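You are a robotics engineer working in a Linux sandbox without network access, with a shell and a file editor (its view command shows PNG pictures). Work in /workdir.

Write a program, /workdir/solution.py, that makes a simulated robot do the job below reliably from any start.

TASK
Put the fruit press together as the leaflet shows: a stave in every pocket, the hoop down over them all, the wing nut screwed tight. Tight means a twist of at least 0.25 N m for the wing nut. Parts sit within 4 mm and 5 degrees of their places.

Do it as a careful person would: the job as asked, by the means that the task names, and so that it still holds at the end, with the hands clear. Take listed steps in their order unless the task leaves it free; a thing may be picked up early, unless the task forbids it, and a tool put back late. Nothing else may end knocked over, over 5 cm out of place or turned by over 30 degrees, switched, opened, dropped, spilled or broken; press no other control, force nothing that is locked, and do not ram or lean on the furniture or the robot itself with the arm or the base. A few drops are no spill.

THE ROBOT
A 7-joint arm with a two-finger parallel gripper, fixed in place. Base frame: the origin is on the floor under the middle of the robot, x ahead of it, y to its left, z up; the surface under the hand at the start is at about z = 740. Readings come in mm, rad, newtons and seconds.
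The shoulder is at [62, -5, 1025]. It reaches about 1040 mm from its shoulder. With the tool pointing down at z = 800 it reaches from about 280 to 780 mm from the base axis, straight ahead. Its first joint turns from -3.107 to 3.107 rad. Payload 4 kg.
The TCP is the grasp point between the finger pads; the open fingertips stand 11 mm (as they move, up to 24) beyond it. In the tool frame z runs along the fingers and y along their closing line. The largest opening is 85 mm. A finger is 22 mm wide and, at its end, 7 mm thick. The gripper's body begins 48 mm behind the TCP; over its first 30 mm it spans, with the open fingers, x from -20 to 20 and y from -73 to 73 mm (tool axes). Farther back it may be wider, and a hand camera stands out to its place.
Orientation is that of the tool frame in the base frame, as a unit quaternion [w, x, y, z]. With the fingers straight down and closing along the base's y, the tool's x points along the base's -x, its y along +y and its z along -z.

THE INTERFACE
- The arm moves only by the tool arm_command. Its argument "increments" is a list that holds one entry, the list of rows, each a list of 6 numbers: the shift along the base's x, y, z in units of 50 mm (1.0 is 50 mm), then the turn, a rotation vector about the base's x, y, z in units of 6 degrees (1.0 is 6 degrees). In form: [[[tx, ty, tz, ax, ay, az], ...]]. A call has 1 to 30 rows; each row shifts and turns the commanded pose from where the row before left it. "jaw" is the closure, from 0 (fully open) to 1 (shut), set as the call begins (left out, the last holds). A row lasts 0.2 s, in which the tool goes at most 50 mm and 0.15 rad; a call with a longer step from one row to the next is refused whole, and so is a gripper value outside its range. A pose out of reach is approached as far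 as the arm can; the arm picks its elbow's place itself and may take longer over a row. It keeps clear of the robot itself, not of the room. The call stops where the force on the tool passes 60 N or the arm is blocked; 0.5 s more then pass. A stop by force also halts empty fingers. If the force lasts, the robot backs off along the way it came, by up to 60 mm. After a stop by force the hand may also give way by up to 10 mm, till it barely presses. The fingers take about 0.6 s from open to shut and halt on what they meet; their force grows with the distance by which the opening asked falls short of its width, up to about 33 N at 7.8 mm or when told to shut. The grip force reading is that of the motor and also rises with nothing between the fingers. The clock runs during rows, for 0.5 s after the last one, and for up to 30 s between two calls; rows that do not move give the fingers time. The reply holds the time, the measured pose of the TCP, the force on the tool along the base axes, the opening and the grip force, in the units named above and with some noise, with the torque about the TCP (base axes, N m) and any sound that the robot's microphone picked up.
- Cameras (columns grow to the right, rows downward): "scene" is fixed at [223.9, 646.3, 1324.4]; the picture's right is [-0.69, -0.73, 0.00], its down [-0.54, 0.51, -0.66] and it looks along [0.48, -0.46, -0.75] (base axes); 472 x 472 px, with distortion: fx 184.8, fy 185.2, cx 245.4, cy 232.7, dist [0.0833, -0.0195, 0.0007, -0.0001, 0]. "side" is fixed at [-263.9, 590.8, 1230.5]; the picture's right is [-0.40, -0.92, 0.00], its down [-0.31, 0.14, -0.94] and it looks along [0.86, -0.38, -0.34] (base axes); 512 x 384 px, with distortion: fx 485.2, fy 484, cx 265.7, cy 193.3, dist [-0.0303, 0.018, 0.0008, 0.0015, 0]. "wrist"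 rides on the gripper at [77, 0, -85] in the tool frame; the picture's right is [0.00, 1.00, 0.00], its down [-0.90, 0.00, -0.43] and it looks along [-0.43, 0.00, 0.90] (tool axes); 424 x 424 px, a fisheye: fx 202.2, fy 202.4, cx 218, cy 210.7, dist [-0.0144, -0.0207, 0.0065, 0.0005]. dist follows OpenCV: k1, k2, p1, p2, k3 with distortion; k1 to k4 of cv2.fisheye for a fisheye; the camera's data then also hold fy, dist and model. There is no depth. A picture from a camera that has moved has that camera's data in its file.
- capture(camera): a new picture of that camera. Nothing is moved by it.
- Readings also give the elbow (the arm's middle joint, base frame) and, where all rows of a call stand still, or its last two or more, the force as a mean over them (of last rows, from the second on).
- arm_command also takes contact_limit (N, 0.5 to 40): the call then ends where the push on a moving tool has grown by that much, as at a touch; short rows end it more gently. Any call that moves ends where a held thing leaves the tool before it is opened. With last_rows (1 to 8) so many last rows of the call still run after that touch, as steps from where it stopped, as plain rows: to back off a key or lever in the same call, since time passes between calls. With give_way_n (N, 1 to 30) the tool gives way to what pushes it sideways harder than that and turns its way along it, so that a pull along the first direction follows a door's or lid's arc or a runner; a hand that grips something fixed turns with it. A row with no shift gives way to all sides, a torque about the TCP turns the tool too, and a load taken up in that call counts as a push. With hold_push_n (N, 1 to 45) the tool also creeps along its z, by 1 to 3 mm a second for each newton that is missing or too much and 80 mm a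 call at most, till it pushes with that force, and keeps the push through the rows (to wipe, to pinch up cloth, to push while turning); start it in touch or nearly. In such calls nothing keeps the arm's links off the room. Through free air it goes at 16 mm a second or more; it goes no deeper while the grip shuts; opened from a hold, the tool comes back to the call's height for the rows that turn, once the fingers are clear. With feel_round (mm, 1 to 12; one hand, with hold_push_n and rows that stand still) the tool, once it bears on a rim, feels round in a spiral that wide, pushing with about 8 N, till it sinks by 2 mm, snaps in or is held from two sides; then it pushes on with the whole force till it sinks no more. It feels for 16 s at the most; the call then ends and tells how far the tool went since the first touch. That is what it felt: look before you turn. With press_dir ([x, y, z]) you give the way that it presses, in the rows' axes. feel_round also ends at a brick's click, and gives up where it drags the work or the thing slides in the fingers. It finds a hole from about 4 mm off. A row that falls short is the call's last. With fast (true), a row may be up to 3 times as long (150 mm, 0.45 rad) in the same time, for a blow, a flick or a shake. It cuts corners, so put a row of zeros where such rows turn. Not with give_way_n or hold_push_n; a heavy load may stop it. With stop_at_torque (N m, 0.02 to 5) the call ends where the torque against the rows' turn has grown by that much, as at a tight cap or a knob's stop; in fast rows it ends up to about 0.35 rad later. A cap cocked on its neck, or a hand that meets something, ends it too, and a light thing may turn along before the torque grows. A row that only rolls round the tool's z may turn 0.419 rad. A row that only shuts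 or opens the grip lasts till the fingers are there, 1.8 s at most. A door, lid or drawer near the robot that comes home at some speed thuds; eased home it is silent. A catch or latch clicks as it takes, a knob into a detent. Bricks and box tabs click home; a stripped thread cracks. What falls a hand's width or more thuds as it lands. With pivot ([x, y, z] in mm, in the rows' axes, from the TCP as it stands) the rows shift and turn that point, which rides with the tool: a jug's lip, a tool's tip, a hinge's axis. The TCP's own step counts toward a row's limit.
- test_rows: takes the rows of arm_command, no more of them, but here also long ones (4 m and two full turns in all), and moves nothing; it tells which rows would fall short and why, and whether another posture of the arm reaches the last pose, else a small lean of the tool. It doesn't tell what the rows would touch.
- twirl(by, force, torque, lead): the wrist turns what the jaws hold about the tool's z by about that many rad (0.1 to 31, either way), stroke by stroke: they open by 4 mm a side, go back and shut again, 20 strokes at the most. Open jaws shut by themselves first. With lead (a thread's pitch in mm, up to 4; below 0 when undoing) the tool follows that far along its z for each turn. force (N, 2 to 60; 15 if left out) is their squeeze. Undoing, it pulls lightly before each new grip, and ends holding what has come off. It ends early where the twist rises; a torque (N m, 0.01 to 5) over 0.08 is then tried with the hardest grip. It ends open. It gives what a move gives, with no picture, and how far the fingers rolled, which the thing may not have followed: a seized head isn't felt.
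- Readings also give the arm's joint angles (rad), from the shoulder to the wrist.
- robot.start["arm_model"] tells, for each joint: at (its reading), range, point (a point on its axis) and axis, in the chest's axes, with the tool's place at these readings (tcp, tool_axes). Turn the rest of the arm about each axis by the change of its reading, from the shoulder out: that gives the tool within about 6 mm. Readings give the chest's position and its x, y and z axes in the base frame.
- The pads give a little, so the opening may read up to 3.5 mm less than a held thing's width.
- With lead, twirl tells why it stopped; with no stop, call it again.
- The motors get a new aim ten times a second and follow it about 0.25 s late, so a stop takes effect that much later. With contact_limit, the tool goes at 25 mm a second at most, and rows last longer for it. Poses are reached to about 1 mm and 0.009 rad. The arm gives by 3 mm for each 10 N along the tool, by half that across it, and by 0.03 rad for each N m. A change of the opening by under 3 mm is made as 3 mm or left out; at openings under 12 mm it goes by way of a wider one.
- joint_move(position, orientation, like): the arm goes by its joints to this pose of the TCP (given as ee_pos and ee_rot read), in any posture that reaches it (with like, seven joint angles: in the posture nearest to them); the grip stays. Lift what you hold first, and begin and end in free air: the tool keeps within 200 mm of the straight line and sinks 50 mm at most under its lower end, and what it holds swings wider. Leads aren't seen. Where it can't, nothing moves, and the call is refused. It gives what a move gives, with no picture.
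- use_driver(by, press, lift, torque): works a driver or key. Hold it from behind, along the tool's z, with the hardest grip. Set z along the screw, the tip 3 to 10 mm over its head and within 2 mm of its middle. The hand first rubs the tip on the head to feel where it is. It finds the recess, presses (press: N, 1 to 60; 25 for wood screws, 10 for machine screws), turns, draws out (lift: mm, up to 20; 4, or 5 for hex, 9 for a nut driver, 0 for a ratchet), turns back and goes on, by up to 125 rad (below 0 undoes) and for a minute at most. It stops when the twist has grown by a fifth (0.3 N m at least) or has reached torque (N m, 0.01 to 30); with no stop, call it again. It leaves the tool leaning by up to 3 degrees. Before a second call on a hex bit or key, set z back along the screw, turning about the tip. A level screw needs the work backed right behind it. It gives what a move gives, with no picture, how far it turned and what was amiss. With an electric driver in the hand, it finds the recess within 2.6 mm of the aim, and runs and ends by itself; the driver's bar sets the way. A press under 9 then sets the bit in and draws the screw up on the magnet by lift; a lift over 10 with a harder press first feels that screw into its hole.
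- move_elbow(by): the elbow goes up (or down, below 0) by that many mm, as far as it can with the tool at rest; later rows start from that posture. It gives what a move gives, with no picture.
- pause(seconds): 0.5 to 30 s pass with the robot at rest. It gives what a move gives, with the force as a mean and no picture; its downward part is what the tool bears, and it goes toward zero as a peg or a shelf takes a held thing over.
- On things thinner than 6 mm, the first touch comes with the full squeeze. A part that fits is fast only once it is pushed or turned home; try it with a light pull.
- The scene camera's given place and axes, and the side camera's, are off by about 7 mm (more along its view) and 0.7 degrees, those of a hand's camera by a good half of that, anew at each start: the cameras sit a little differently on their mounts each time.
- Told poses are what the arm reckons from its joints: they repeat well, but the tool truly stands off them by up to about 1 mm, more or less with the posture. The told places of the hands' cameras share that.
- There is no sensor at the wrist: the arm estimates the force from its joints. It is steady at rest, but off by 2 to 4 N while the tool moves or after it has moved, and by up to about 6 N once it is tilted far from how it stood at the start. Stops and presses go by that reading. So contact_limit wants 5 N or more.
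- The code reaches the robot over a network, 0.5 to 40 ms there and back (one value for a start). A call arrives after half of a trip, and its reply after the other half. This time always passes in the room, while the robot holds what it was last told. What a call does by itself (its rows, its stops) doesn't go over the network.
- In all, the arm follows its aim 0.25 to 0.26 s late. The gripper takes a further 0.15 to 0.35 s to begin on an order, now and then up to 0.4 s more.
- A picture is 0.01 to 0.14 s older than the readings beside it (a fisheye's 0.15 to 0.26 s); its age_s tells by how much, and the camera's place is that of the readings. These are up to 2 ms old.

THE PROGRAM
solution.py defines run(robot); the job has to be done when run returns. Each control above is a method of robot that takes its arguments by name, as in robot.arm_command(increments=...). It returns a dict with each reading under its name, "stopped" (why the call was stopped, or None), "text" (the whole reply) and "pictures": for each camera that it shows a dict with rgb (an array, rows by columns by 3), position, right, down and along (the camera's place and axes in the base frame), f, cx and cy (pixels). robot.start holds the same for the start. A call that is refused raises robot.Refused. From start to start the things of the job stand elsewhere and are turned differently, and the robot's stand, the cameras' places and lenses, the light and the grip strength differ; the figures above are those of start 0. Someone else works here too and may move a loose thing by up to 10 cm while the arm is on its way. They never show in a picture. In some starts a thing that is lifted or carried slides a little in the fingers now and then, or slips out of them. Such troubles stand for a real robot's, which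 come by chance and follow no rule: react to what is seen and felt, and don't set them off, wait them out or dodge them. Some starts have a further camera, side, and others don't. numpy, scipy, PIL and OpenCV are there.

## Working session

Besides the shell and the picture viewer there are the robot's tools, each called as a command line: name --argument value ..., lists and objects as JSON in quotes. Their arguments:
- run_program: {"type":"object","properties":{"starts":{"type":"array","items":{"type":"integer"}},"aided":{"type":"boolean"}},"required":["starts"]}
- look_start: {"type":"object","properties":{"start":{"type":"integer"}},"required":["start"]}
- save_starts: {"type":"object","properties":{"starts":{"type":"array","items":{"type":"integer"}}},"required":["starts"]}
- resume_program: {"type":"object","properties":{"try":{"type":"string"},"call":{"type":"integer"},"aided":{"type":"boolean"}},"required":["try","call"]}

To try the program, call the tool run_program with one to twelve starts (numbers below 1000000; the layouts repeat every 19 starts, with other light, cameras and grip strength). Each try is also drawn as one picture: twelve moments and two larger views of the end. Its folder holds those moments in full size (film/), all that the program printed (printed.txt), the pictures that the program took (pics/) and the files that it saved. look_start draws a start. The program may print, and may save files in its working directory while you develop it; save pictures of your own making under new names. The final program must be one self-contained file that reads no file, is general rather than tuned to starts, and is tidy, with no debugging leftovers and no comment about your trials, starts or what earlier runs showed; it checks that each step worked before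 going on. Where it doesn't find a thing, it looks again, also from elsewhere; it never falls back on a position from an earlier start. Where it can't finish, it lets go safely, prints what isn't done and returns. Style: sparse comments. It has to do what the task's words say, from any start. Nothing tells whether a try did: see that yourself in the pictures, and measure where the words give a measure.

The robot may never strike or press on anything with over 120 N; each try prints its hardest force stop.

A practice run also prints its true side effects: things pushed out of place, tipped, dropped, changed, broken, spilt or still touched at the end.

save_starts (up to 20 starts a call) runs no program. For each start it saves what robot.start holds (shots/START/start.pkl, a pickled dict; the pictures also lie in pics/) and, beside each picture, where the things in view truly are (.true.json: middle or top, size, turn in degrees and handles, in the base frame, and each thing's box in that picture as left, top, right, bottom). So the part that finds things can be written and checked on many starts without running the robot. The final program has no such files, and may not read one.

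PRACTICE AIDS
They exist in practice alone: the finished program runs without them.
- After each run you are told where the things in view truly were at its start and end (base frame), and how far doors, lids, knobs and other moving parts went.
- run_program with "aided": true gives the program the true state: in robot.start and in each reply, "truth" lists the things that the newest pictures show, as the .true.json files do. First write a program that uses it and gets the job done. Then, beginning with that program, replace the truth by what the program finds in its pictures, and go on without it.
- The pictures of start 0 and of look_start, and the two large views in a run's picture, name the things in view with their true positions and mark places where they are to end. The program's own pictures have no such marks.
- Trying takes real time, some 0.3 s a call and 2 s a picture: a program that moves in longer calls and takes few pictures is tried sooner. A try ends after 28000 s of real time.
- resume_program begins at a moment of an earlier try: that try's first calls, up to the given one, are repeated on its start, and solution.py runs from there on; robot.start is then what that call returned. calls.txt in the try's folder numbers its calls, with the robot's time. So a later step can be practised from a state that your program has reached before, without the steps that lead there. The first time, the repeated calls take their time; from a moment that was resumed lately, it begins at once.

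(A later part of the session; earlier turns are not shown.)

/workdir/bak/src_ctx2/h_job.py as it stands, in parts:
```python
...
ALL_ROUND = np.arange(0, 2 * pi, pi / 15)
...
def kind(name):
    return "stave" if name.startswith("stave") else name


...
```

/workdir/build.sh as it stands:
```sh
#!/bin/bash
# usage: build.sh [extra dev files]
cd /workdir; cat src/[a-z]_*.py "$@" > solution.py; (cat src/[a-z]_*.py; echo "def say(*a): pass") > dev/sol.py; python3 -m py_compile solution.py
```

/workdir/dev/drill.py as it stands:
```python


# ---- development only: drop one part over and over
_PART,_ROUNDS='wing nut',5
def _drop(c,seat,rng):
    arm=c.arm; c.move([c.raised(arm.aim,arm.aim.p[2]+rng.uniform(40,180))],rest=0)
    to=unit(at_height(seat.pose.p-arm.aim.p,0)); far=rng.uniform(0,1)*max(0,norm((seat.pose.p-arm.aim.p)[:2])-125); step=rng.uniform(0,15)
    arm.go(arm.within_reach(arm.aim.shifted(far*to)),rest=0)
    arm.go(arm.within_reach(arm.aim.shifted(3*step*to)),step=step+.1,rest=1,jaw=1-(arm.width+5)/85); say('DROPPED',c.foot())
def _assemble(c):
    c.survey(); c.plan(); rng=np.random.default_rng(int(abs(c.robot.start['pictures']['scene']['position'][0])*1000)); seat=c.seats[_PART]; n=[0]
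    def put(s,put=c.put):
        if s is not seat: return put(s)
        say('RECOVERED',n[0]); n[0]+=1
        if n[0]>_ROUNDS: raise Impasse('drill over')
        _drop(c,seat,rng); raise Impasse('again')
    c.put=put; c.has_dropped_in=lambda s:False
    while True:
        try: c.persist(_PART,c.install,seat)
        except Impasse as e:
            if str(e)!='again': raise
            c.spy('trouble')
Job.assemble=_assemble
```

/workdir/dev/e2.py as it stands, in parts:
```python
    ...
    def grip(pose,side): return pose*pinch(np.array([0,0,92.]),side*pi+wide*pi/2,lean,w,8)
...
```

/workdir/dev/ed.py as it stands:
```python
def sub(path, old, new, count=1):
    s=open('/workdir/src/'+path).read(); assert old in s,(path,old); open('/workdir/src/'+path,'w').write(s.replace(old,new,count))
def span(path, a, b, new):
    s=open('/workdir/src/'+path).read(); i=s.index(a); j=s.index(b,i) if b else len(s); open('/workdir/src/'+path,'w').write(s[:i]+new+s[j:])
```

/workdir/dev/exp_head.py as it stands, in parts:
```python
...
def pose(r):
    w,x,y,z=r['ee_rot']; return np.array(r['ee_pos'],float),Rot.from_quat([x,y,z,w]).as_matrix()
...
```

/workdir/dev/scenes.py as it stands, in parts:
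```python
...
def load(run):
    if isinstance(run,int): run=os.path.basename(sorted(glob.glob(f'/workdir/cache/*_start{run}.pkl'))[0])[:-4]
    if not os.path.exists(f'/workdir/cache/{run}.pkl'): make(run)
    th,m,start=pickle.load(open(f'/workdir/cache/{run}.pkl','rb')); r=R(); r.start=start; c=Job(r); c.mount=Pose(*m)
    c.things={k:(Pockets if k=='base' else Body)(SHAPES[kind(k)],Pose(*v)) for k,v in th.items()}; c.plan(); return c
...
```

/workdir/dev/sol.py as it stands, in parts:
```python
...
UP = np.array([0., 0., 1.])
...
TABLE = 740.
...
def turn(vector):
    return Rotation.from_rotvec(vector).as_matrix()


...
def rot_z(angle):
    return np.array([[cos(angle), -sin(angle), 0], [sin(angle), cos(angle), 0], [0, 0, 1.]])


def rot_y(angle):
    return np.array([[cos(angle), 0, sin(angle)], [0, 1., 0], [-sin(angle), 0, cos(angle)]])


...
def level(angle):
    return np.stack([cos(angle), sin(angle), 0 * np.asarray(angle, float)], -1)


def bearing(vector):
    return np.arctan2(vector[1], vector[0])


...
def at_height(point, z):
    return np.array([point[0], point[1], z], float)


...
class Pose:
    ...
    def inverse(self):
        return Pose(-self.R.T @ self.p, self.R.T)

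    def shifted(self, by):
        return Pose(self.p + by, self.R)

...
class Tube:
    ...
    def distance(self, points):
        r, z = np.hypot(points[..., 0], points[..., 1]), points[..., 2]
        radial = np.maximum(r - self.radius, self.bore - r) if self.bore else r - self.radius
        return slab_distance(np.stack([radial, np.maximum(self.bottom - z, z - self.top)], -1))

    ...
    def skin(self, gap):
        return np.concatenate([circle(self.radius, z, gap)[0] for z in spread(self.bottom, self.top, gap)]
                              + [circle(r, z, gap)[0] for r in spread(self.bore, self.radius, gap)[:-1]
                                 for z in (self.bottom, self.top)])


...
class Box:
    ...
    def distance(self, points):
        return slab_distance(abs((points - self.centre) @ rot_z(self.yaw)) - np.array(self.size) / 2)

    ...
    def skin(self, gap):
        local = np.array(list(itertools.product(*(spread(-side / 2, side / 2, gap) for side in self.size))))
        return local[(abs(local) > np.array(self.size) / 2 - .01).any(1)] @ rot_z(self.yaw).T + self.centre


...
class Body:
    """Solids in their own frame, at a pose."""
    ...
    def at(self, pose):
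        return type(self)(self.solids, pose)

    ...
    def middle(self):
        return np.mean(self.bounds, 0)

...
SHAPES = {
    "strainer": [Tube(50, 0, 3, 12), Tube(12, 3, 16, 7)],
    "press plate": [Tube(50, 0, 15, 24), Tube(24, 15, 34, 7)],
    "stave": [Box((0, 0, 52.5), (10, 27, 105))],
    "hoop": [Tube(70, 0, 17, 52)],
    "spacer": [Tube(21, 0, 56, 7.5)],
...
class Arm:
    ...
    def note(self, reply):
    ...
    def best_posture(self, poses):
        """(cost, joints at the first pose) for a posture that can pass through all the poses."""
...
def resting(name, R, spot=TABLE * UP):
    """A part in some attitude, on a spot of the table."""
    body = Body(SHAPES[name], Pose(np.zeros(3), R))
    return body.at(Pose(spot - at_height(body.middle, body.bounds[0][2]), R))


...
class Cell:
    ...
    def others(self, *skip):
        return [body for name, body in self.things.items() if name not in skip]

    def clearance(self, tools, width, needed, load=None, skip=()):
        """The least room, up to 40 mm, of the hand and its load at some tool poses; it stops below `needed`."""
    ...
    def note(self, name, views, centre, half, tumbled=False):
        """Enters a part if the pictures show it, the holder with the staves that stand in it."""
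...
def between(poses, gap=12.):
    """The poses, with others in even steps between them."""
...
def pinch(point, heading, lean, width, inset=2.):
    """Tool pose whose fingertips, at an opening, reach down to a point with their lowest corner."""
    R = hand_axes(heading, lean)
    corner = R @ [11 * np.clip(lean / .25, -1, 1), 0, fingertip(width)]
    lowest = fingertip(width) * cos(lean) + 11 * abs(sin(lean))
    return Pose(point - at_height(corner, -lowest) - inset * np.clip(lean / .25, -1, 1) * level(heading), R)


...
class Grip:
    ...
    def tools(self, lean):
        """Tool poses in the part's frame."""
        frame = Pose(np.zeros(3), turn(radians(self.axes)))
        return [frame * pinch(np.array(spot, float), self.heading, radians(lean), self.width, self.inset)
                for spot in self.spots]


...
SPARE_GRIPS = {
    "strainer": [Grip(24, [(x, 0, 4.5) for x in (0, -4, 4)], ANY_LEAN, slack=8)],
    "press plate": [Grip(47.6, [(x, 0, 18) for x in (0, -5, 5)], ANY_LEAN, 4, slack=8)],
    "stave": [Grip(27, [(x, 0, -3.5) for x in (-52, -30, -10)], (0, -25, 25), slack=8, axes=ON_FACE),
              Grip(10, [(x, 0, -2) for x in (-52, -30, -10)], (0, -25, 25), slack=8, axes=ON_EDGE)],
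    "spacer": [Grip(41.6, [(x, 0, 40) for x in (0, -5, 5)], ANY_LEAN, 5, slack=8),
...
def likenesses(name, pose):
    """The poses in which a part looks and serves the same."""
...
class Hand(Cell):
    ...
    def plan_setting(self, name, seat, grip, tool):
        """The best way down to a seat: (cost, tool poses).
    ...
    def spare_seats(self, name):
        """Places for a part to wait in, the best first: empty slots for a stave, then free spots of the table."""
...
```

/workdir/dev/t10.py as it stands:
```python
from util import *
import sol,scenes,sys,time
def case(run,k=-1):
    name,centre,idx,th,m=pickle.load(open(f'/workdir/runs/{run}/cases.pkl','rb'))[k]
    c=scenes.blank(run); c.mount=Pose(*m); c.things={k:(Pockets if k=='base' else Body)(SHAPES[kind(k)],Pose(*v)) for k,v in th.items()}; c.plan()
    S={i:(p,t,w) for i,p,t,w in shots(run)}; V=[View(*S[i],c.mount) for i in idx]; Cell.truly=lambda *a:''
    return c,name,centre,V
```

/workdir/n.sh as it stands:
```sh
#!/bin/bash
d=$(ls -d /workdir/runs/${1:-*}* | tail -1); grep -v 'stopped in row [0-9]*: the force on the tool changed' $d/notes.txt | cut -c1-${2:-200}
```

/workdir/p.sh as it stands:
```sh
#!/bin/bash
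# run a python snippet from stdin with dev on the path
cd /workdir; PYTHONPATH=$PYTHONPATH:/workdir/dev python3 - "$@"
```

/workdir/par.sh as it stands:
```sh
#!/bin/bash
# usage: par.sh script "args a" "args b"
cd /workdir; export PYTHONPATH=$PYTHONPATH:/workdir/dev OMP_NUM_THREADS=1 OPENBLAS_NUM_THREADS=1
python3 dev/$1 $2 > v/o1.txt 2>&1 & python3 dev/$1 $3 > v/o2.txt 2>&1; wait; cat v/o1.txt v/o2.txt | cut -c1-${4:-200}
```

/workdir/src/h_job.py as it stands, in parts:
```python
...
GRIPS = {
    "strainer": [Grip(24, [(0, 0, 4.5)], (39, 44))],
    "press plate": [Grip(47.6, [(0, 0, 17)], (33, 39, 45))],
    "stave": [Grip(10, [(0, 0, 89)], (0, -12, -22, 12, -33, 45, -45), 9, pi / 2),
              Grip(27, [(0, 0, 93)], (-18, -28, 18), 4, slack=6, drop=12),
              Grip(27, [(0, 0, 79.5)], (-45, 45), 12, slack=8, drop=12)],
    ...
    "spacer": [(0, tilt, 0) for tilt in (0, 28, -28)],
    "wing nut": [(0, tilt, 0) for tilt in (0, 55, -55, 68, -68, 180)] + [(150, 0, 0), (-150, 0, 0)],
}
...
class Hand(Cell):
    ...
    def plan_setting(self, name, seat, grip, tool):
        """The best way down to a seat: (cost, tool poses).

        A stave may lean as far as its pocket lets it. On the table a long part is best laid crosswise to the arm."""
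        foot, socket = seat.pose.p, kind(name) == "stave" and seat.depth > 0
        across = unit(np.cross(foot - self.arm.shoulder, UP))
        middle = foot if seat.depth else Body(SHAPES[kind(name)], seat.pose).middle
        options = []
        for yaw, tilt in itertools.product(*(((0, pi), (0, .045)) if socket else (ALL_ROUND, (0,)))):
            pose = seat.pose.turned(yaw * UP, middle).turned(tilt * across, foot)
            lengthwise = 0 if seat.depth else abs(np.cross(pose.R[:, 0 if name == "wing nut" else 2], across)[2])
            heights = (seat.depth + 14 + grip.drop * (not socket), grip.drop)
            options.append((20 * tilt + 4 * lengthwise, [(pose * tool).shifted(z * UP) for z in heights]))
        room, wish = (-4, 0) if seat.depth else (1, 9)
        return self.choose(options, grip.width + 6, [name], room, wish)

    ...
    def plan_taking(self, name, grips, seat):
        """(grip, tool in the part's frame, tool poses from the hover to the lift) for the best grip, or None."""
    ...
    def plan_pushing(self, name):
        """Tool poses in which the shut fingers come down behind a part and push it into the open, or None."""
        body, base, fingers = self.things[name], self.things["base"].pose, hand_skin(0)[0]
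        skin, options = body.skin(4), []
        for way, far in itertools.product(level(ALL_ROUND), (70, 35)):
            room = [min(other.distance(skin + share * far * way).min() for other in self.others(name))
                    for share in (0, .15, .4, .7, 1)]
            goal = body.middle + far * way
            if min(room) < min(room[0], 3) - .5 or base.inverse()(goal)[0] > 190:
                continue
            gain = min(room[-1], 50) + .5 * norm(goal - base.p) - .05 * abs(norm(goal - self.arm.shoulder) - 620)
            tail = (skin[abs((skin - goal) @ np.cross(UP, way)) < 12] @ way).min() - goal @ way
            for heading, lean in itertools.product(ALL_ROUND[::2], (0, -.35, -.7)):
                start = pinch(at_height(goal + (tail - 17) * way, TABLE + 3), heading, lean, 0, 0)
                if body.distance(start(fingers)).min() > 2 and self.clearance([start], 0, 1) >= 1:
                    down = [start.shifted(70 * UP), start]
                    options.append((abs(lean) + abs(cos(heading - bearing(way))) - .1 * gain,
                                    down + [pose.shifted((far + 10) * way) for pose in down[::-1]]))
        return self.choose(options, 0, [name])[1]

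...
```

run_program --starts '[140,141,142,143,145,147]' --aided true

```text
start 140: the program ran to its end; ended at 671 s after 234 calls; force stops 0; side effects: none; picture: runs/023_start140/film.png
truly, at the start (base frame, mm): oak stave middle [225.0, 487.0, 800.0], turned -23.0 degrees; oak stave middle [266.0, 471.0, 800.0], turned -23.0 degrees; oak stave middle [306.0, 454.0, 800.0], turned -23.0 degrees; oak stave middle [347.0, 437.0, 800.0], turned -23.0 degrees; oak stave middle [388.0, 420.0, 800.0], turned -23.0 degrees; oak stave middle [248.0, 543.0, 800.0], turned -23.0 degrees; oak stave middle [289.0, 526.0, 800.0], turned -23.0 degrees; oak stave middle [330.0, 509.0, 800.0], turned -23.0 degrees; oak stave middle [370.0, 492.0, 800.0], turned -23.0 degrees; oak stave middle [411.0, 475.0, 800.0], turned -23.0 degrees; strainer disc middle [380.0, 239.0, 748.0], turned 154.0 degrees; press plate middle [565.0, 122.0, 757.0], turned 141.0 degrees; spacer block middle [624.0, 265.0, 768.0], turned -134.0 degrees; thrust washer middle [459.0, 161.0, 745.0], turned -107.0 degrees; top hoop middle [780.0, 33.0, 748.0], turned 81.0 degrees; wing nut middle [221.0, 372.0, 753.0], turned 100.0 degrees
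truly, at the end (base frame, mm): oak stave middle [225.0, 488.0, 800.0], turned -22.0 degrees; oak stave middle [266.0, 471.0, 800.0], turned -22.0 degrees; oak stave middle [307.0, 454.0, 800.0], turned -22.0 degrees; oak stave middle [347.0, 437.0, 800.0], turned -22.0 degrees; oak stave middle [388.0, 420.0, 800.0], turned -22.0 degrees; oak stave middle [248.0, 543.0, 800.0], turned -22.0 degrees; oak stave middle [289.0, 526.0, 800.0], turned -22.0 degrees; oak stave middle [330.0, 509.0, 800.0], turned -22.0 degrees; oak stave middle [370.0, 493.0, 800.0], turned -22.0 degrees; oak stave middle [411.0, 476.0, 800.0], turned -22.0 degrees; strainer disc middle [380.0, 239.0, 748.0], turned 154.0 degrees; press plate middle [565.0, 122.0, 757.0], turned 141.0 degrees; spacer block middle [621.0, 275.0, 768.0], turned -141.0 degrees; thrust washer middle [459.0, 161.0, 745.0], turned -107.0 degrees; top hoop middle [780.0, 33.0, 748.0], turned 81.0 degrees; wing nut middle [1014.0, -34.0, 755.0], turned 22.0 degrees
wing nut: the wing nut did not come up
Stopped: no way to take the wing nut. Not done: strainer, press plate, stave in pocket 5, stave in pocket 6, stave in pocket 4, stave in pocket 7, stave in pocket 3, stave in pocket 8, stave in pocket 2, stave in pocket 9, stave in pocket 1, stave in pocket 10, hoop, spacer, washer, wing nut, tightening.
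calls 234 real 725 s cpu 231 s

start 141: the program ran to its end; ended at 745 s after 343 calls; force stops 0; side effects: none; picture: runs/023_start141/film.png
truly, at the start (base frame, mm): oak stave middle [497.0, 266.0, 800.0], turned -106.0 degrees; oak stave middle [485.0, 224.0, 800.0], turned -106.0 degrees; oak stave middle [473.0, 181.0, 800.0], turned -106.0 degrees; oak stave middle [462.0, 139.0, 800.0], turned -106.0 degrees; oak stave middle [450.0, 96.0, 800.0], turned -106.0 degrees; oak stave middle [555.0, 250.0, 800.0], turned -106.0 degrees; oak stave middle [543.0, 207.0, 800.0], turned -106.0 degrees; oak stave middle [531.0, 165.0, 800.0], turned -106.0 degrees; oak stave middle [519.0, 123.0, 800.0], turned -106.0 degrees; oak stave middle [507.0, 80.0, 800.0], turned -106.0 degrees; strainer disc middle [507.0, -118.0, 748.0], turned 80.0 degrees; press plate middle [454.0, -281.0, 757.0], turned 136.0 degrees; spacer block middle [704.0, -91.0, 768.0], turned -170.0 degrees; thrust washer middle [453.0, 7.0, 745.0], turned -123.0 degrees; top hoop middle [751.0, -259.0, 748.0], turned 148.0 degrees; wing nut middle [566.0, 461.0, 753.0], turned -108.0 degrees
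truly, at the end (base frame, mm): 
Stopped: too many setbacks at the wing nut. Not done: strainer, press plate, stave in pocket 6, stave in pocket 5, stave in pocket 7, stave in pocket 4, stave in pocket 8, stave in pocket 3, stave in pocket 9, stave in pocket 2, stave in pocket 10, stave in pocket 1, hoop, spacer, washer, wing nut, tightening.
calls 343 real 750 s cpu 220 s

start 142: the program ran to its end; ended at 563 s after 231 calls; force stops 0; side effects: none; picture: runs/023_start142/film.png
truly, at the start (base frame, mm): oak stave middle [678.0, 224.0, 800.0], turned -104.0 degrees; oak stave middle [667.0, 181.0, 800.0], turned -104.0 degrees; oak stave middle [656.0, 138.0, 800.0], turned -104.0 degrees; oak stave middle [645.0, 96.0, 800.0], turned -104.0 degrees; oak stave middle [634.0, 53.0, 800.0], turned -104.0 degrees; oak stave middle [736.0, 209.0, 800.0], turned -104.0 degrees; oak stave middle [725.0, 166.0, 800.0], turned -104.0 degrees; oak stave middle [714.0, 124.0, 800.0], turned -104.0 degrees; oak stave middle [703.0, 81.0, 800.0], turned -104.0 degrees; oak stave middle [693.0, 38.0, 800.0], turned -104.0 degrees; strainer disc middle [522.0, -325.0, 748.0], turned -10.0 degrees; press plate middle [631.0, -559.0, 757.0], turned -146.0 degrees; spacer block middle [574.0, -95.0, 768.0], turned 40.0 degrees; thrust washer middle [656.0, -294.0, 745.0], turned -177.0 degrees; top hoop middle [809.0, -463.0, 748.0], turned 95.0 degrees; wing nut middle [478.0, -164.0, 753.0], turned -101.0 degrees
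truly, at the end (base frame, mm): oak stave middle [678.0, 220.0, 800.0], turned -102.0 degrees; oak stave middle [669.0, 177.0, 800.0], turned -102.0 degrees; oak stave middle [660.0, 134.0, 800.0], turned -102.0 degrees; oak stave middle [651.0, 91.0, 800.0], turned -102.0 degrees; oak stave middle [641.0, 48.0, 800.0], turned -102.0 degrees; oak stave middle [737.0, 208.0, 800.0], turned -102.0 degrees; oak stave middle [728.0, 165.0, 800.0], turned -102.0 degrees; oak stave middle [718.0, 122.0, 800.0], turned -102.0 degrees; oak stave middle [709.0, 79.0, 800.0], turned -102.0 degrees; oak stave middle [704.0, 35.0, 801.0], turned -102.0 degrees; strainer disc middle [522.0, -325.0, 748.0], turned -10.0 degrees; press plate middle [631.0, -559.0, 757.0], turned -146.0 degrees; spacer block middle [574.0, -95.0, 768.0], turned 40.0 degrees; thrust washer middle [656.0, -294.0, 745.0], turned -177.0 degrees; top hoop middle [809.0, -463.0, 748.0], turned 95.0 degrees; wing nut middle [501.0, 114.0, 753.0], turned 108.0 degrees
Stopped: drill over. Not done: strainer, press plate, stave in pocket 5, stave in pocket 6, stave in pocket 4, stave in pocket 7, stave in pocket 3, stave in pocket 8, stave in pocket 2, stave in pocket 9, stave in pocket 1, stave in pocket 10, hoop, spacer, washer, wing nut, tightening.
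calls 231 real 554 s cpu 132 s

start 143: the program ran to its end; ended at 715 s after 242 calls; force stops 0; side effects: none; picture: runs/023_start143/film.png
truly, at the start (base frame, mm): oak stave middle [286.0, 580.0, 800.0], turned -60.0 degrees; oak stave middle [308.0, 542.0, 800.0], turned -60.0 degrees; oak stave middle [330.0, 504.0, 800.0], turned -60.0 degrees; oak stave middle [353.0, 466.0, 800.0], turned -60.0 degrees; oak stave middle [375.0, 428.0, 800.0], turned -60.0 degrees; oak stave middle [338.0, 610.0, 800.0], turned -60.0 degrees; oak stave middle [360.0, 572.0, 800.0], turned -60.0 degrees; oak stave middle [382.0, 534.0, 800.0], turned -60.0 degrees; oak stave middle [404.0, 496.0, 800.0], turned -60.0 degrees; oak stave middle [427.0, 458.0, 800.0], turned -60.0 degrees; strainer disc middle [640.0, 206.0, 748.0], turned 54.0 degrees; press plate middle [800.0, 45.0, 757.0], turned -113.0 degrees; spacer block middle [461.0, 309.0, 768.0], turned 148.0 degrees; thrust washer middle [539.0, 435.0, 745.0], turned 46.0 degrees; top hoop middle [922.0, 211.0, 748.0], turned -163.0 degrees; wing nut middle [481.0, 603.0, 753.0], turned 33.0 degrees
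truly, at the end (base frame, mm): oak stave middle [286.0, 580.0, 800.0], turned -60.0 degrees; oak stave middle [308.0, 542.0, 800.0], turned -60.0 degrees; oak stave middle [330.0, 504.0, 800.0], turned -60.0 degrees; oak stave middle [353.0, 466.0, 800.0], turned -60.0 degrees; oak stave middle [375.0, 428.0, 800.0], turned -60.0 degrees; oak stave middle [338.0, 610.0, 800.0], turned -60.0 degrees; oak stave middle [360.0, 572.0, 800.0], turned -60.0 degrees; oak stave middle [382.0, 534.0, 800.0], turned -60.0 degrees; oak stave middle [404.0, 496.0, 800.0], turned -60.0 degrees; oak stave middle [427.0, 458.0, 800.0], turned -60.0 degrees; strainer disc middle [640.0, 206.0, 748.0], turned 54.0 degrees; press plate middle [800.0, 45.0, 757.0], turned -113.0 degrees; spacer block middle [461.0, 309.0, 768.0], turned 148.0 degrees; thrust washer middle [539.0, 436.0, 745.0], turned 47.0 degrees; top hoop middle [922.0, 211.0, 748.0], turned -163.0 degrees; wing nut middle [148.0, 803.0, 755.0], turned 60.0 degrees
Stopped: the wing nut is not to be found. Not done: strainer, press plate, stave in pocket 5, stave in pocket 6, stave in pocket 4, stave in pocket 7, stave in pocket 3, stave in pocket 8, stave in pocket 2, stave in pocket 9, stave in pocket 1, stave in pocket 10, hoop, spacer, washer, wing nut, tightening.
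calls 242 real 815 s cpu 293 s

start 145: the program ran to its end; ended at 842 s after 292 calls; force stops 0; side effects: fp handle on the floor; picture: runs/023_start145/film.png
truly, at the start (base frame, mm): oak stave middle [297.0, 528.0, 800.0], turned -31.0 degrees; oak stave middle [335.0, 505.0, 800.0], turned -31.0 degrees; oak stave middle [372.0, 482.0, 800.0], turned -31.0 degrees; oak stave middle [410.0, 459.0, 800.0], turned -31.0 degrees; oak stave middle [447.0, 436.0, 800.0], turned -31.0 degrees; oak stave middle [328.0, 579.0, 800.0], turned -31.0 degrees; oak stave middle [366.0, 556.0, 800.0], turned -31.0 degrees; oak stave middle [403.0, 533.0, 800.0], turned -31.0 degrees; oak stave middle [441.0, 511.0, 800.0], turned -31.0 degrees; oak stave middle [479.0, 488.0, 800.0], turned -31.0 degrees; strainer disc middle [580.0, 153.0, 748.0], turned 147.0 degrees; press plate middle [714.0, 21.0, 757.0], turned -116.0 degrees; spacer block middle [504.0, 53.0, 768.0], turned 116.0 degrees; thrust washer middle [448.0, 291.0, 745.0], turned -1.0 degrees; top hoop middle [904.0, 118.0, 748.0], turned -24.0 degrees; wing nut middle [303.0, 344.0, 753.0], turned 81.0 degrees
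truly, at the end (base frame, mm): oak stave middle [297.0, 528.0, 800.0], turned -31.0 degrees; oak stave middle [335.0, 505.0, 800.0], turned -31.0 degrees; oak stave middle [372.0, 482.0, 800.0], turned -31.0 degrees; oak stave middle [410.0, 459.0, 800.0], turned -31.0 degrees; oak stave middle [447.0, 436.0, 800.0], turned -31.0 degrees; oak stave middle [328.0, 579.0, 800.0], turned -31.0 degrees; oak stave middle [366.0, 556.0, 800.0], turned -31.0 degrees; oak stave middle [403.0, 533.0, 800.0], turned -31.0 degrees; oak stave middle [441.0, 511.0, 800.0], turned -31.0 degrees; oak stave middle [479.0, 488.0, 800.0], turned -31.0 degrees; strainer disc middle [580.0, 153.0, 748.0], turned 147.0 degrees; press plate middle [714.0, 21.0, 757.0], turned -116.0 degrees; spacer block middle [504.0, 53.0, 768.0], turned 116.0 degrees; thrust washer middle [448.0, 291.0, 745.0], turned -1.0 degrees; top hoop middle [904.0, 118.0, 748.0], turned -24.0 degrees; wing nut middle [75.0, 1176.0, 13.0], turned 177.0 degrees
wing nut: the wing nut is not where it was
wing nut: the wing nut did not come up
Stopped: the wing nut is not to be found. Not done: strainer, press plate, stave in pocket 5, stave in pocket 6, stave in pocket 4, stave in pocket 7, stave in pocket 3, stave in pocket 8, stave in pocket 2, stave in pocket 9, stave in pocket 1, stave in pocket 10, hoop, spacer, washer, wing nut, tightening.
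calls 292 real 861 s cpu 272 s

start 147: the program ran to its end; ended at 578 s after 215 calls; force stops 0; side effects: none; picture: runs/023_start147/film.png
truly, at the start (base frame, mm): oak stave middle [213.0, 635.0, 800.0], turned -36.0 degrees; oak stave middle [248.0, 609.0, 800.0], turned -36.0 degrees; oak stave middle [284.0, 583.0, 800.0], turned -36.0 degrees; oak stave middle [319.0, 557.0, 800.0], turned -36.0 degrees; oak stave middle [355.0, 531.0, 800.0], turned -36.0 degrees; oak stave middle [248.0, 683.0, 800.0], turned -36.0 degrees; oak stave middle [284.0, 657.0, 800.0], turned -36.0 degrees; oak stave middle [319.0, 631.0, 800.0], turned -36.0 degrees; oak stave middle [355.0, 605.0, 800.0], turned -36.0 degrees; oak stave middle [390.0, 579.0, 800.0], turned -36.0 degrees; strainer disc middle [437.0, 106.0, 748.0], turned -36.0 degrees; press plate middle [373.0, 255.0, 757.0], turned 168.0 degrees; spacer block middle [697.0, 180.0, 768.0], turned -123.0 degrees; thrust washer middle [567.0, 173.0, 745.0], turned -144.0 degrees; top hoop middle [557.0, -23.0, 748.0], turned -175.0 degrees; wing nut middle [248.0, 366.0, 753.0], turned -27.0 degrees
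truly, at the end (base frame, mm): oak stave middle [213.0, 635.0, 800.0], turned -36.0 degrees; oak stave middle [248.0, 609.0, 800.0], turned -36.0 degrees; oak stave middle [284.0, 583.0, 800.0], turned -36.0 degrees; oak stave middle [319.0, 557.0, 800.0], turned -36.0 degrees; oak stave middle [355.0, 531.0, 800.0], turned -36.0 degrees; oak stave middle [248.0, 683.0, 800.0], turned -36.0 degrees; oak stave middle [284.0, 657.0, 800.0], turned -36.0 degrees; oak stave middle [319.0, 631.0, 800.0], turned -36.0 degrees; oak stave middle [355.0, 605.0, 800.0], turned -36.0 degrees; oak stave middle [390.0, 579.0, 800.0], turned -36.0 degrees; strainer disc middle [437.0, 106.0, 748.0], turned -36.0 degrees; press plate middle [373.0, 255.0, 757.0], turned 168.0 degrees; spacer block middle [697.0, 180.0, 768.0], turned -123.0 degrees; thrust washer middle [567.0, 173.0, 745.0], turned -144.0 degrees; top hoop middle [557.0, -23.0, 748.0], turned -175.0 degrees; wing nut middle [-103.0, 763.0, 754.0], turned 86.0 degrees
Stopped: no way to take the wing nut. Not done: strainer, press plate, stave in pocket 6, stave in pocket 5, stave in pocket 7, stave in pocket 4, stave in pocket 8, stave in pocket 3, stave in pocket 9, stave in pocket 2, stave in pocket 10, stave in pocket 1, hoop, spacer, washer, wing nut, tightening.
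calls 215 real 661 s cpu 197 s
```

```bash
cd /workdir; for s in 140 141 142 143 145 147; do echo == $s; ./n.sh 023_start$s 200 | grep -e DROPPED -e RECOV -e TROUBLE -e 'noted wing' -e aside -e push -e FAILED -e ' seen ' -e thud -e stopped | sed 's/TRUE.*//; s/wing nut //g; s/  */ /g; s/\.[0-9][0-9]*//g; s/aside to \[.*\]/aside/; s/seen.*grip/grip/; s/DROPPED.*/DROP/; s/^\[[0-9]*\] //; s/noted//; s/ *$//' | tr '\n' ';'; echo; done
```

```text
== 140
 [220 371 753. ] 0;grip 30 0;RECOVERED 0;['heard: thud'];DROP; [327 379 753. ] 180;aside 68;grip 30 122;stopped: stopped in row 2: the held thing left the tool; the commanded pose is now the measured one;TROUBLE the did not come up; [255 353 753. ] 180;aside 68;grip 30 122; [695 138 753. ] 0;grip 30 0;RECOVERED 1;['heard: thud'];DROP; [791 256 755] 117;push [759 262 768] [832 230 768]; [856 227 753] 93;push [830 245 768] [884 185 768]; [905 174 754] 96;push [880 190 768] [934 131 768]; [952 118 754] 95;push [936 146 768] [961 69 768]; [976 49 754] 94;push [966 76 768] [974 -2 768]; [992 -23 753] 95;push [928 -9 768] [972 -18 768]; [1012 -30 753] 93;FAILED no way to take the wing nut;
== 141
 [566 459 753. ] 0;grip 30 0;RECOVERED 0;['heard: thud'];DROP; [658 271 753. ] 180;aside 180;grip 30 180; [679 354 753. ] 180;aside 180;grip 30 180; [680 354 753. ] 180;aside 180;grip 30 180; [680 354 753. ] 180;aside 180;grip 30 180; [679 354 753. ] 180;aside 180;grip 30 180; [679 354 753. ] 180;aside 180;grip 30 180; [679 355 753. ] 180;aside 180;grip 30 180; [679 354 753. ] 180;aside 180;grip 30 180; [679 354 753. ] 180;aside 180;grip 30 180; [679 354 753. ] 180;aside 180;grip 30 180; [680 354 753. ] 180;aside 180;grip 30 180; [679 354 753. ] 180;aside 180;grip 30 180;FAILED too many setbacks at the wing nut;
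== 142
 [ 477 -163 753. ] 0;grip 30 0;RECOVERED 0;['heard: thud'];DROP; [ 442 -171 753. ] 180;aside 68;grip 30 122; [487 149 753. ] 0;grip 30 0;RECOVERED 1;['heard: thud'];DROP; [648 -42 753. ] 0;grip 12 0;RECOVERED 2;['heard: thud'];DROP; [588 -53 753. ] 180;aside 68;grip 12 155; [496 152 753. ] 0;grip 30 0;RECOVERED 3;['heard: thud'];DROP; [570 115 753. ] 0;grip 30 15;RECOVERED 4;DROP; [612 -13 753. ] 0;grip 30 15;RECOVERED 5;FAILED drill over;
== 143
 [481 602 753. ] 0;grip 30 15;RECOVERED 0;['heard: thud'];DROP; [556 486 754] 89;push [581 458 767] [527 517 767]; [529 543 752] 89;push [561 522 769] [496 569 769]; [466 570 755] 89;push [479 532 767] [465 575 767]; [458 610 754] 89;push [478 578 769] [438 648 769]; [408 654 755] 90;push [388 678 769] [418 645 769]; [430 626 756] 90;push [453 588 768] [413 657 768]; [398 688 754] 91;push [438 672 769] [365 705 769]; [333 708 753] 88;push [370 693 769] [297 726 769]; [266 730 752] 89;push [298 710 769] [233 757 769]; [205 766 755] 89;push [235 747 769] [170 794 769];FAILED the is not to be found;
== 145
 [303 343 753. ] 0;grip 30 0;TROUBLE the is not where it was; [359 292 753. ] 0;grip 30 0;RECOVERED 0;['heard: thud'];DROP; [297 276 753. ] 180;aside 68;grip 30 122; [273 382 753. ] 0;grip 30 0;RECOVERED 1;['heard: thud'];DROP; [298 379 753. ] 0;grip 30 0;stopped: stopped in row 2: the held thing left the tool; the commanded pose is now the measured one;TROUBLE the did not come up; [311 408 754] 89;push [368 396 767] [290 413 767]; [266 411 753] 92;push [311 379 767] [246 426 767]; [222 420 755] 90;push [252 407 767] [179 440 767]; [162 451 754] 91;push [182 429 767] [128 488 767]; [114 503 755] 93;push [133 483 767] [ 79 542 767]; [ 68 560 756 ] 97;push [ 93 542 767] [ 28 589 767]; [ 11 597 756] 90;push [ 31 575 767] [-22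 634 767];['heard: thud, thud'];FAILED the is not to be found;
== 147
 [248 366 753. ] 0;grip 30 0;RECOVERED 0;['heard: thud'];DROP; [279 490 753. ] 180;aside 68;grip 30 135; [ 55 478 753. ] 0;grip 30 0;RECOVERED 1;['heard: thud'];DROP; [162 575 753] 91;push [205 544 767] [140 591 767]; [121 615 755] 89;push [145 588 767] [ 92 648 767]; [ 67 668 754] 91;push [ 99 644 767] [ 35 691 767]; [ 6 709 753] 91;push [ 39 687 769] [-25 734 769]; [-55 748 754] 90;push [-19 734 769] [-92 767 769]; [334 401 755] 141;FAILED no way to take the wing nut;
```

```bash
cd /workdir; ./p.sh <<'E'
from t10 import *
def show(c,name,g,leans):
  b=c.things[name]; seats=c.spare_seats(name); print(b.middle,[s.pose.p[:2].round() for s in seats[:3]])
  for lean in leans:
    for tool in g.tools(lean):
      out=[]
      for same in likenesses(name,b.pose):
        end=same*tool; P=[end.shifted(by) for by in (-55*end.R[:,2],0*UP,50*UP)]
        out.append((round(end.R[2,2],1),round(float(c.arm.best_posture(P)[0]),1),round(float(c.clearance(between(P),g.width+g.slack,-99,skip=[name])))))
      print(lean,out,[(round(np.degrees(s.pose.tilt)),[round(float(c.plan_setting(name,t,g,tool)[0]),1) for t in seats[k:k+3]],round(c.clearance([s.pose*tool],36,-99,skip=[name])),round(np.degrees(np.arccos(-(s.pose*tool).R[2,2])))) for k,s in enumerate(seats) if k%3==0 and (s.pose*tool).R[2,2]<0])
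c,name,centre,V=case('023_start141'); c.note(name,V,centre,300,True); show(c,name,SPARE_GRIPS[name][0],(45,-45,-58))
c,name,centre,V=case('023_start147',-4); c.note(name,V,centre,300,True); show(c,name,SPARE_GRIPS[name][2],(0,-20,20))
E
```

```text
[679.98 354.17 753.  ] [array([679., 355.]), array([702., 245.]), array([620., 360.])]
45 [(np.float64(-0.7), inf, 14), (np.float64(-0.7), inf, 14)] [(55, [inf, inf, inf], -25, 80), (68, [1.1, 1.2, 0.8], -28, 67), (180, [1.3, 1.0, 0.8], 13, 45), (150, [0.9, 1.1, 1.1], 6, 52), (150, [1.0, 1.6, 2.4], -30, 52)]
-45 [(np.float64(-0.7), inf, 14), (np.float64(-0.7), inf, 14)] [(55, [inf, inf, inf], -43, 80), (68, [inf, inf, inf], -11, 67), (180, [1.3, 0.8, 0.6], -18, 45), (150, [2.1, 2.8, 3.2], 7, 52), (150, [2.2, 2.3, 2.3], -8, 52)]
-58 [(np.float64(-0.5), inf, 14), (np.float64(-0.5), inf, 14)] [(55, [inf, inf, inf], -14, 67), (68, [0.9, 0.7, 0.6], 19, 54), (180, [1.5, 1.4, 0.9], -30, 58), (150, [2.1, 2.5, 2.9], 7, 63), (150, [2.4, 2.5, 2.4], -13, 63)]
[-55.22 748.7  754.01] [array([ 95., 470.]), array([144., 457.]), array([192., 445.])]
0 [(np.float64(-1.0), inf, 12), (np.float64(1.0), inf, -404)] [(0, [inf, inf, inf], -58, 90), (55, [inf, inf, inf], -34, 90), (68, [inf, inf, inf], -31, 90), (150, [inf, inf, inf], 0, 60)]
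-20 [(np.float64(-0.9), inf, 12), (np.float64(0.9), inf, -392)] [(180, [inf, inf, inf], -33, 70), (150, [0.6, 1.8, 2.8], 27, 40)]
20 [(np.float64(-0.9), inf, 12), (np.float64(0.9), inf, -391)] [(0, [inf, inf, inf], -27, 70), (55, [inf, inf, inf], -25, 79), (55, [inf, inf, inf], -25, 79), (68, [inf, inf, inf], -25, 83), (68, [inf, inf, inf], -25, 83), (150, [inf, inf, inf], -36, 80)]
```

```bash
cd /workdir; ./p.sh <<'E'
from ed import *
f='h_job.py'
sub(f,'[(150, 0, 0), (-150, 0, 0)]','[(140, 0, 0), (-140, 0, 0)]')
sub(f,'''On the table a long part is best laid crosswise to the arm."""''','''On the table a long part is laid so that the hand can lean along it."""''')
sub(f,'''            lengthwise = 0 if seat.depth else abs(np.cross(pose.R[:, 0 if name == "wing nut" else 2], across)[2])
            heights = (seat.depth + 14 + grip.drop * (not socket), grip.drop)
            options.append((20 * tilt + 4 * lengthwise, [(pose * tool).shifted(z * UP) for z in heights]))
''','''            penalty, heights = 20 * tilt, (seat.depth + 14 + grip.drop * (not socket), grip.drop)
            if not seat.depth and pose.tilt > 1.5:
                length = bearing(pose.R[:, 0 if name == "wing nut" else 2])
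                penalty = min(4, *(self.arm.best_posture([pinch(middle, length + back, -.95, 30)])[0] for back in (0, pi)))
            options.append((penalty, [(pose * tool).shifted(z * UP) for z in heights]))
''')
span(f,'''        skin, options = body.skin(4), []
        for way, far''','''            tail = ''','''        skin, options = body.skin(4), []

        def room(shift):
            return min(other.distance(skin + shift).min() for other in self.others(name))

        def worth(shift):
            x, y, _ = base.inverse()(body.middle + shift)
            return (min(room(shift), 45) + .5 * min(np.hypot(x, y), 190) - max(0, x - 180) - max(0, abs(y) - 330)
                    - .15 * abs(norm(body.middle + shift - self.arm.shoulder) - 600))

        for way, far in itertools.product(level(ALL_ROUND), (70, 35)):
            goal, gain = body.middle + far * way, worth(far * way) - worth(0)
            if gain < -3 or min(room(share * far * way) for share in (.15, .4, .7, 1)) < min(room(0), 3) - .5:
                continue
''')
E
./build.sh dev/spy.py dev/drill.py dev/record.py; cat > dev/t11.py <<'E'
from t10 import *
def plan(c,name):
    p=c.plan_taking(name,GRIPS[kind(name)],c.seats[name])
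    if p: return 'direct'
    for seat in c.spare_seats(name):
        p=c.plan_taking(name,GRIPS[name]+SPARE_GRIPS[name],seat)
        if p:
            q=c.plan_setting(name,seat,p[0],p[1])[1][1]*p[1].inverse(); b=c.things[name].at(q); t=round(np.degrees(q.tilt))
            c.things[name]=resting(name,rot_z(q.yaw)@rot_y(pi*(t>90)),at_height(b.middle,TABLE)); return f'{t}@{b.middle[:2].round()}'
    p=c.plan_pushing(name)
    if p: c.things[name]=c.things[name].at(c.things[name].pose.shifted((p[2].p-p[1].p)*.88)); return 'push'
    return 'none'
if __name__=='__main__':
  s=int(sys.argv[1]); rng=np.random.default_rng(s); name='wing nut'
  for k in range(int(sys.argv[2])):
    lay=rng.integers(16); c=scenes.load(int(lay)); base=c.things['base'].pose; home=c.things[name].middle
    c.things={k:v for k,v in c.things.items() if k in('base','leaflet','holder')}; c.things.update({n:Body(SHAPES[kind(n)],s.pose) for n,s in c.seats.items() if n!=name})
    while True:
        spot=at_height(home+rng.uniform(0,.6)*(base.p-home)+rng.normal(0,45,3),TABLE); R=rot_z(rng.uniform(0,7))@(rot_y(pi) if k%2 else turn([pi/2,0,0])@rot_z(.23))
        b=resting(name,R,spot)
        if min(o.distance(b.skin(4)).min() for o in c.others(name))>1 and base.inverse()(spot)[0]<230: break
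    c.things[name]=b; out=[]; t=time.time()
    while len(out)<6 and out[-1:] not in (['direct'],['none']): out.append(plan(c,name))
    print(lay,round(np.degrees(b.pose.tilt)),base.inverse()(spot)[:2].round(),round(norm(spot[:2])),out,round(time.time()-t),flush=True)
E
time ./par.sh t11.py "1 14" "2 14"
```

```text
7 90 [117. -49.] 510 ['push', 'push', '140@[549. 109.]', '68@[552. 108.]', 'direct'] 16
8 180 [   1. -238.] 671 ['68@[ 499. -188.]', 'direct'] 7
13 90 [136. -84.] 460 ['140@[ 526. -164.]', '68@[ 527. -166.]', 'direct'] 6
8 180 [  77. -322.] 643 ['68@[ 499. -188.]', 'direct'] 4
7 90 [ 229. -123.] 391 ['140@[549. 109.]', '68@[552. 108.]', 'direct'] 5
7 180 [ 229. -185.] 396 ['68@[552. 108.]', 'direct'] 4
5 90 [ 111. -128.] 461 ['140@[553.  39.]', '68@[552.  37.]', 'direct'] 6
13 180 [ 201. -166.] 438 ['68@[ 527. -166.]', 'direct'] 5
9 90 [179.  28.] 533 ['140@[ 485. -331.]', '68@[ 484. -334.]', 'direct'] 6
4 180 [ 101. -117.] 469 ['68@[557.  80.]', 'direct'] 8
0 90 [119.  44.] 597 ['none'] 4
7 180 [ 167. -227.] 464 ['68@[552. 108.]', 'direct'] 5
8 90 [  66. -486.] 751 ['push', 'push', '140@[ 502. -187.]', '68@[ 499. -188.]', 'direct'] 12
6 180 [ 184. -252.] 487 ['68@[395. 291.]', 'direct'] 4
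13 90 [151.   2.] 425 ['push', '140@[ 526. -164.]', '68@[ 527. -166.]', 'direct'] 11
4 180 [102. -87.] 470 ['180@[557.  80.]', '68@[558.  80.]', 'direct'] 10
4 90 [ 124. -125.] 446 ['140@[555.  78.]', '68@[558.  80.]', 'direct'] 4
2 180 [ -32. -150.] 603 ['68@[557.  80.]', 'direct'] 13
11 90 [  22. -179.] 551 ['140@[547.   3.]', '68@[546.   1.]', 'direct'] 5
14 180 [ 148. -180.] 447 ['68@[527. 164.]', 'direct'] 5
7 90 [ 120. -130.] 501 ['140@[549. 109.]', '68@[552. 108.]', 'direct'] 6
13 180 [ 108. -178.] 525 ['68@[ 527. -166.]', 'direct'] 5
1 90 [ 110. -150.] 527 ['140@[328. 384.]', '68@[326. 385.]', 'direct'] 5
11 180 [  36. -205.] 535 ['68@[546.   1.]', 'direct'] 4
6 90 [ 180. -301.] 495 ['140@[397. 290.]', '68@[395. 291.]', 'direct'] 6
1 180 [ 138. -137.] 503 ['68@[326. 385.]', 'direct'] 7
13 90 [171. -78.] 425 ['140@[ 526. -164.]', '68@[ 527. -166.]', 'direct'] 6
2 180 [ -93. -132.] 663 ['180@[557.  80.]', '68@[558.  80.]', 'direct'] 12
real	1m40.817s
user	3m11.871s
sys	0m0.226s
```

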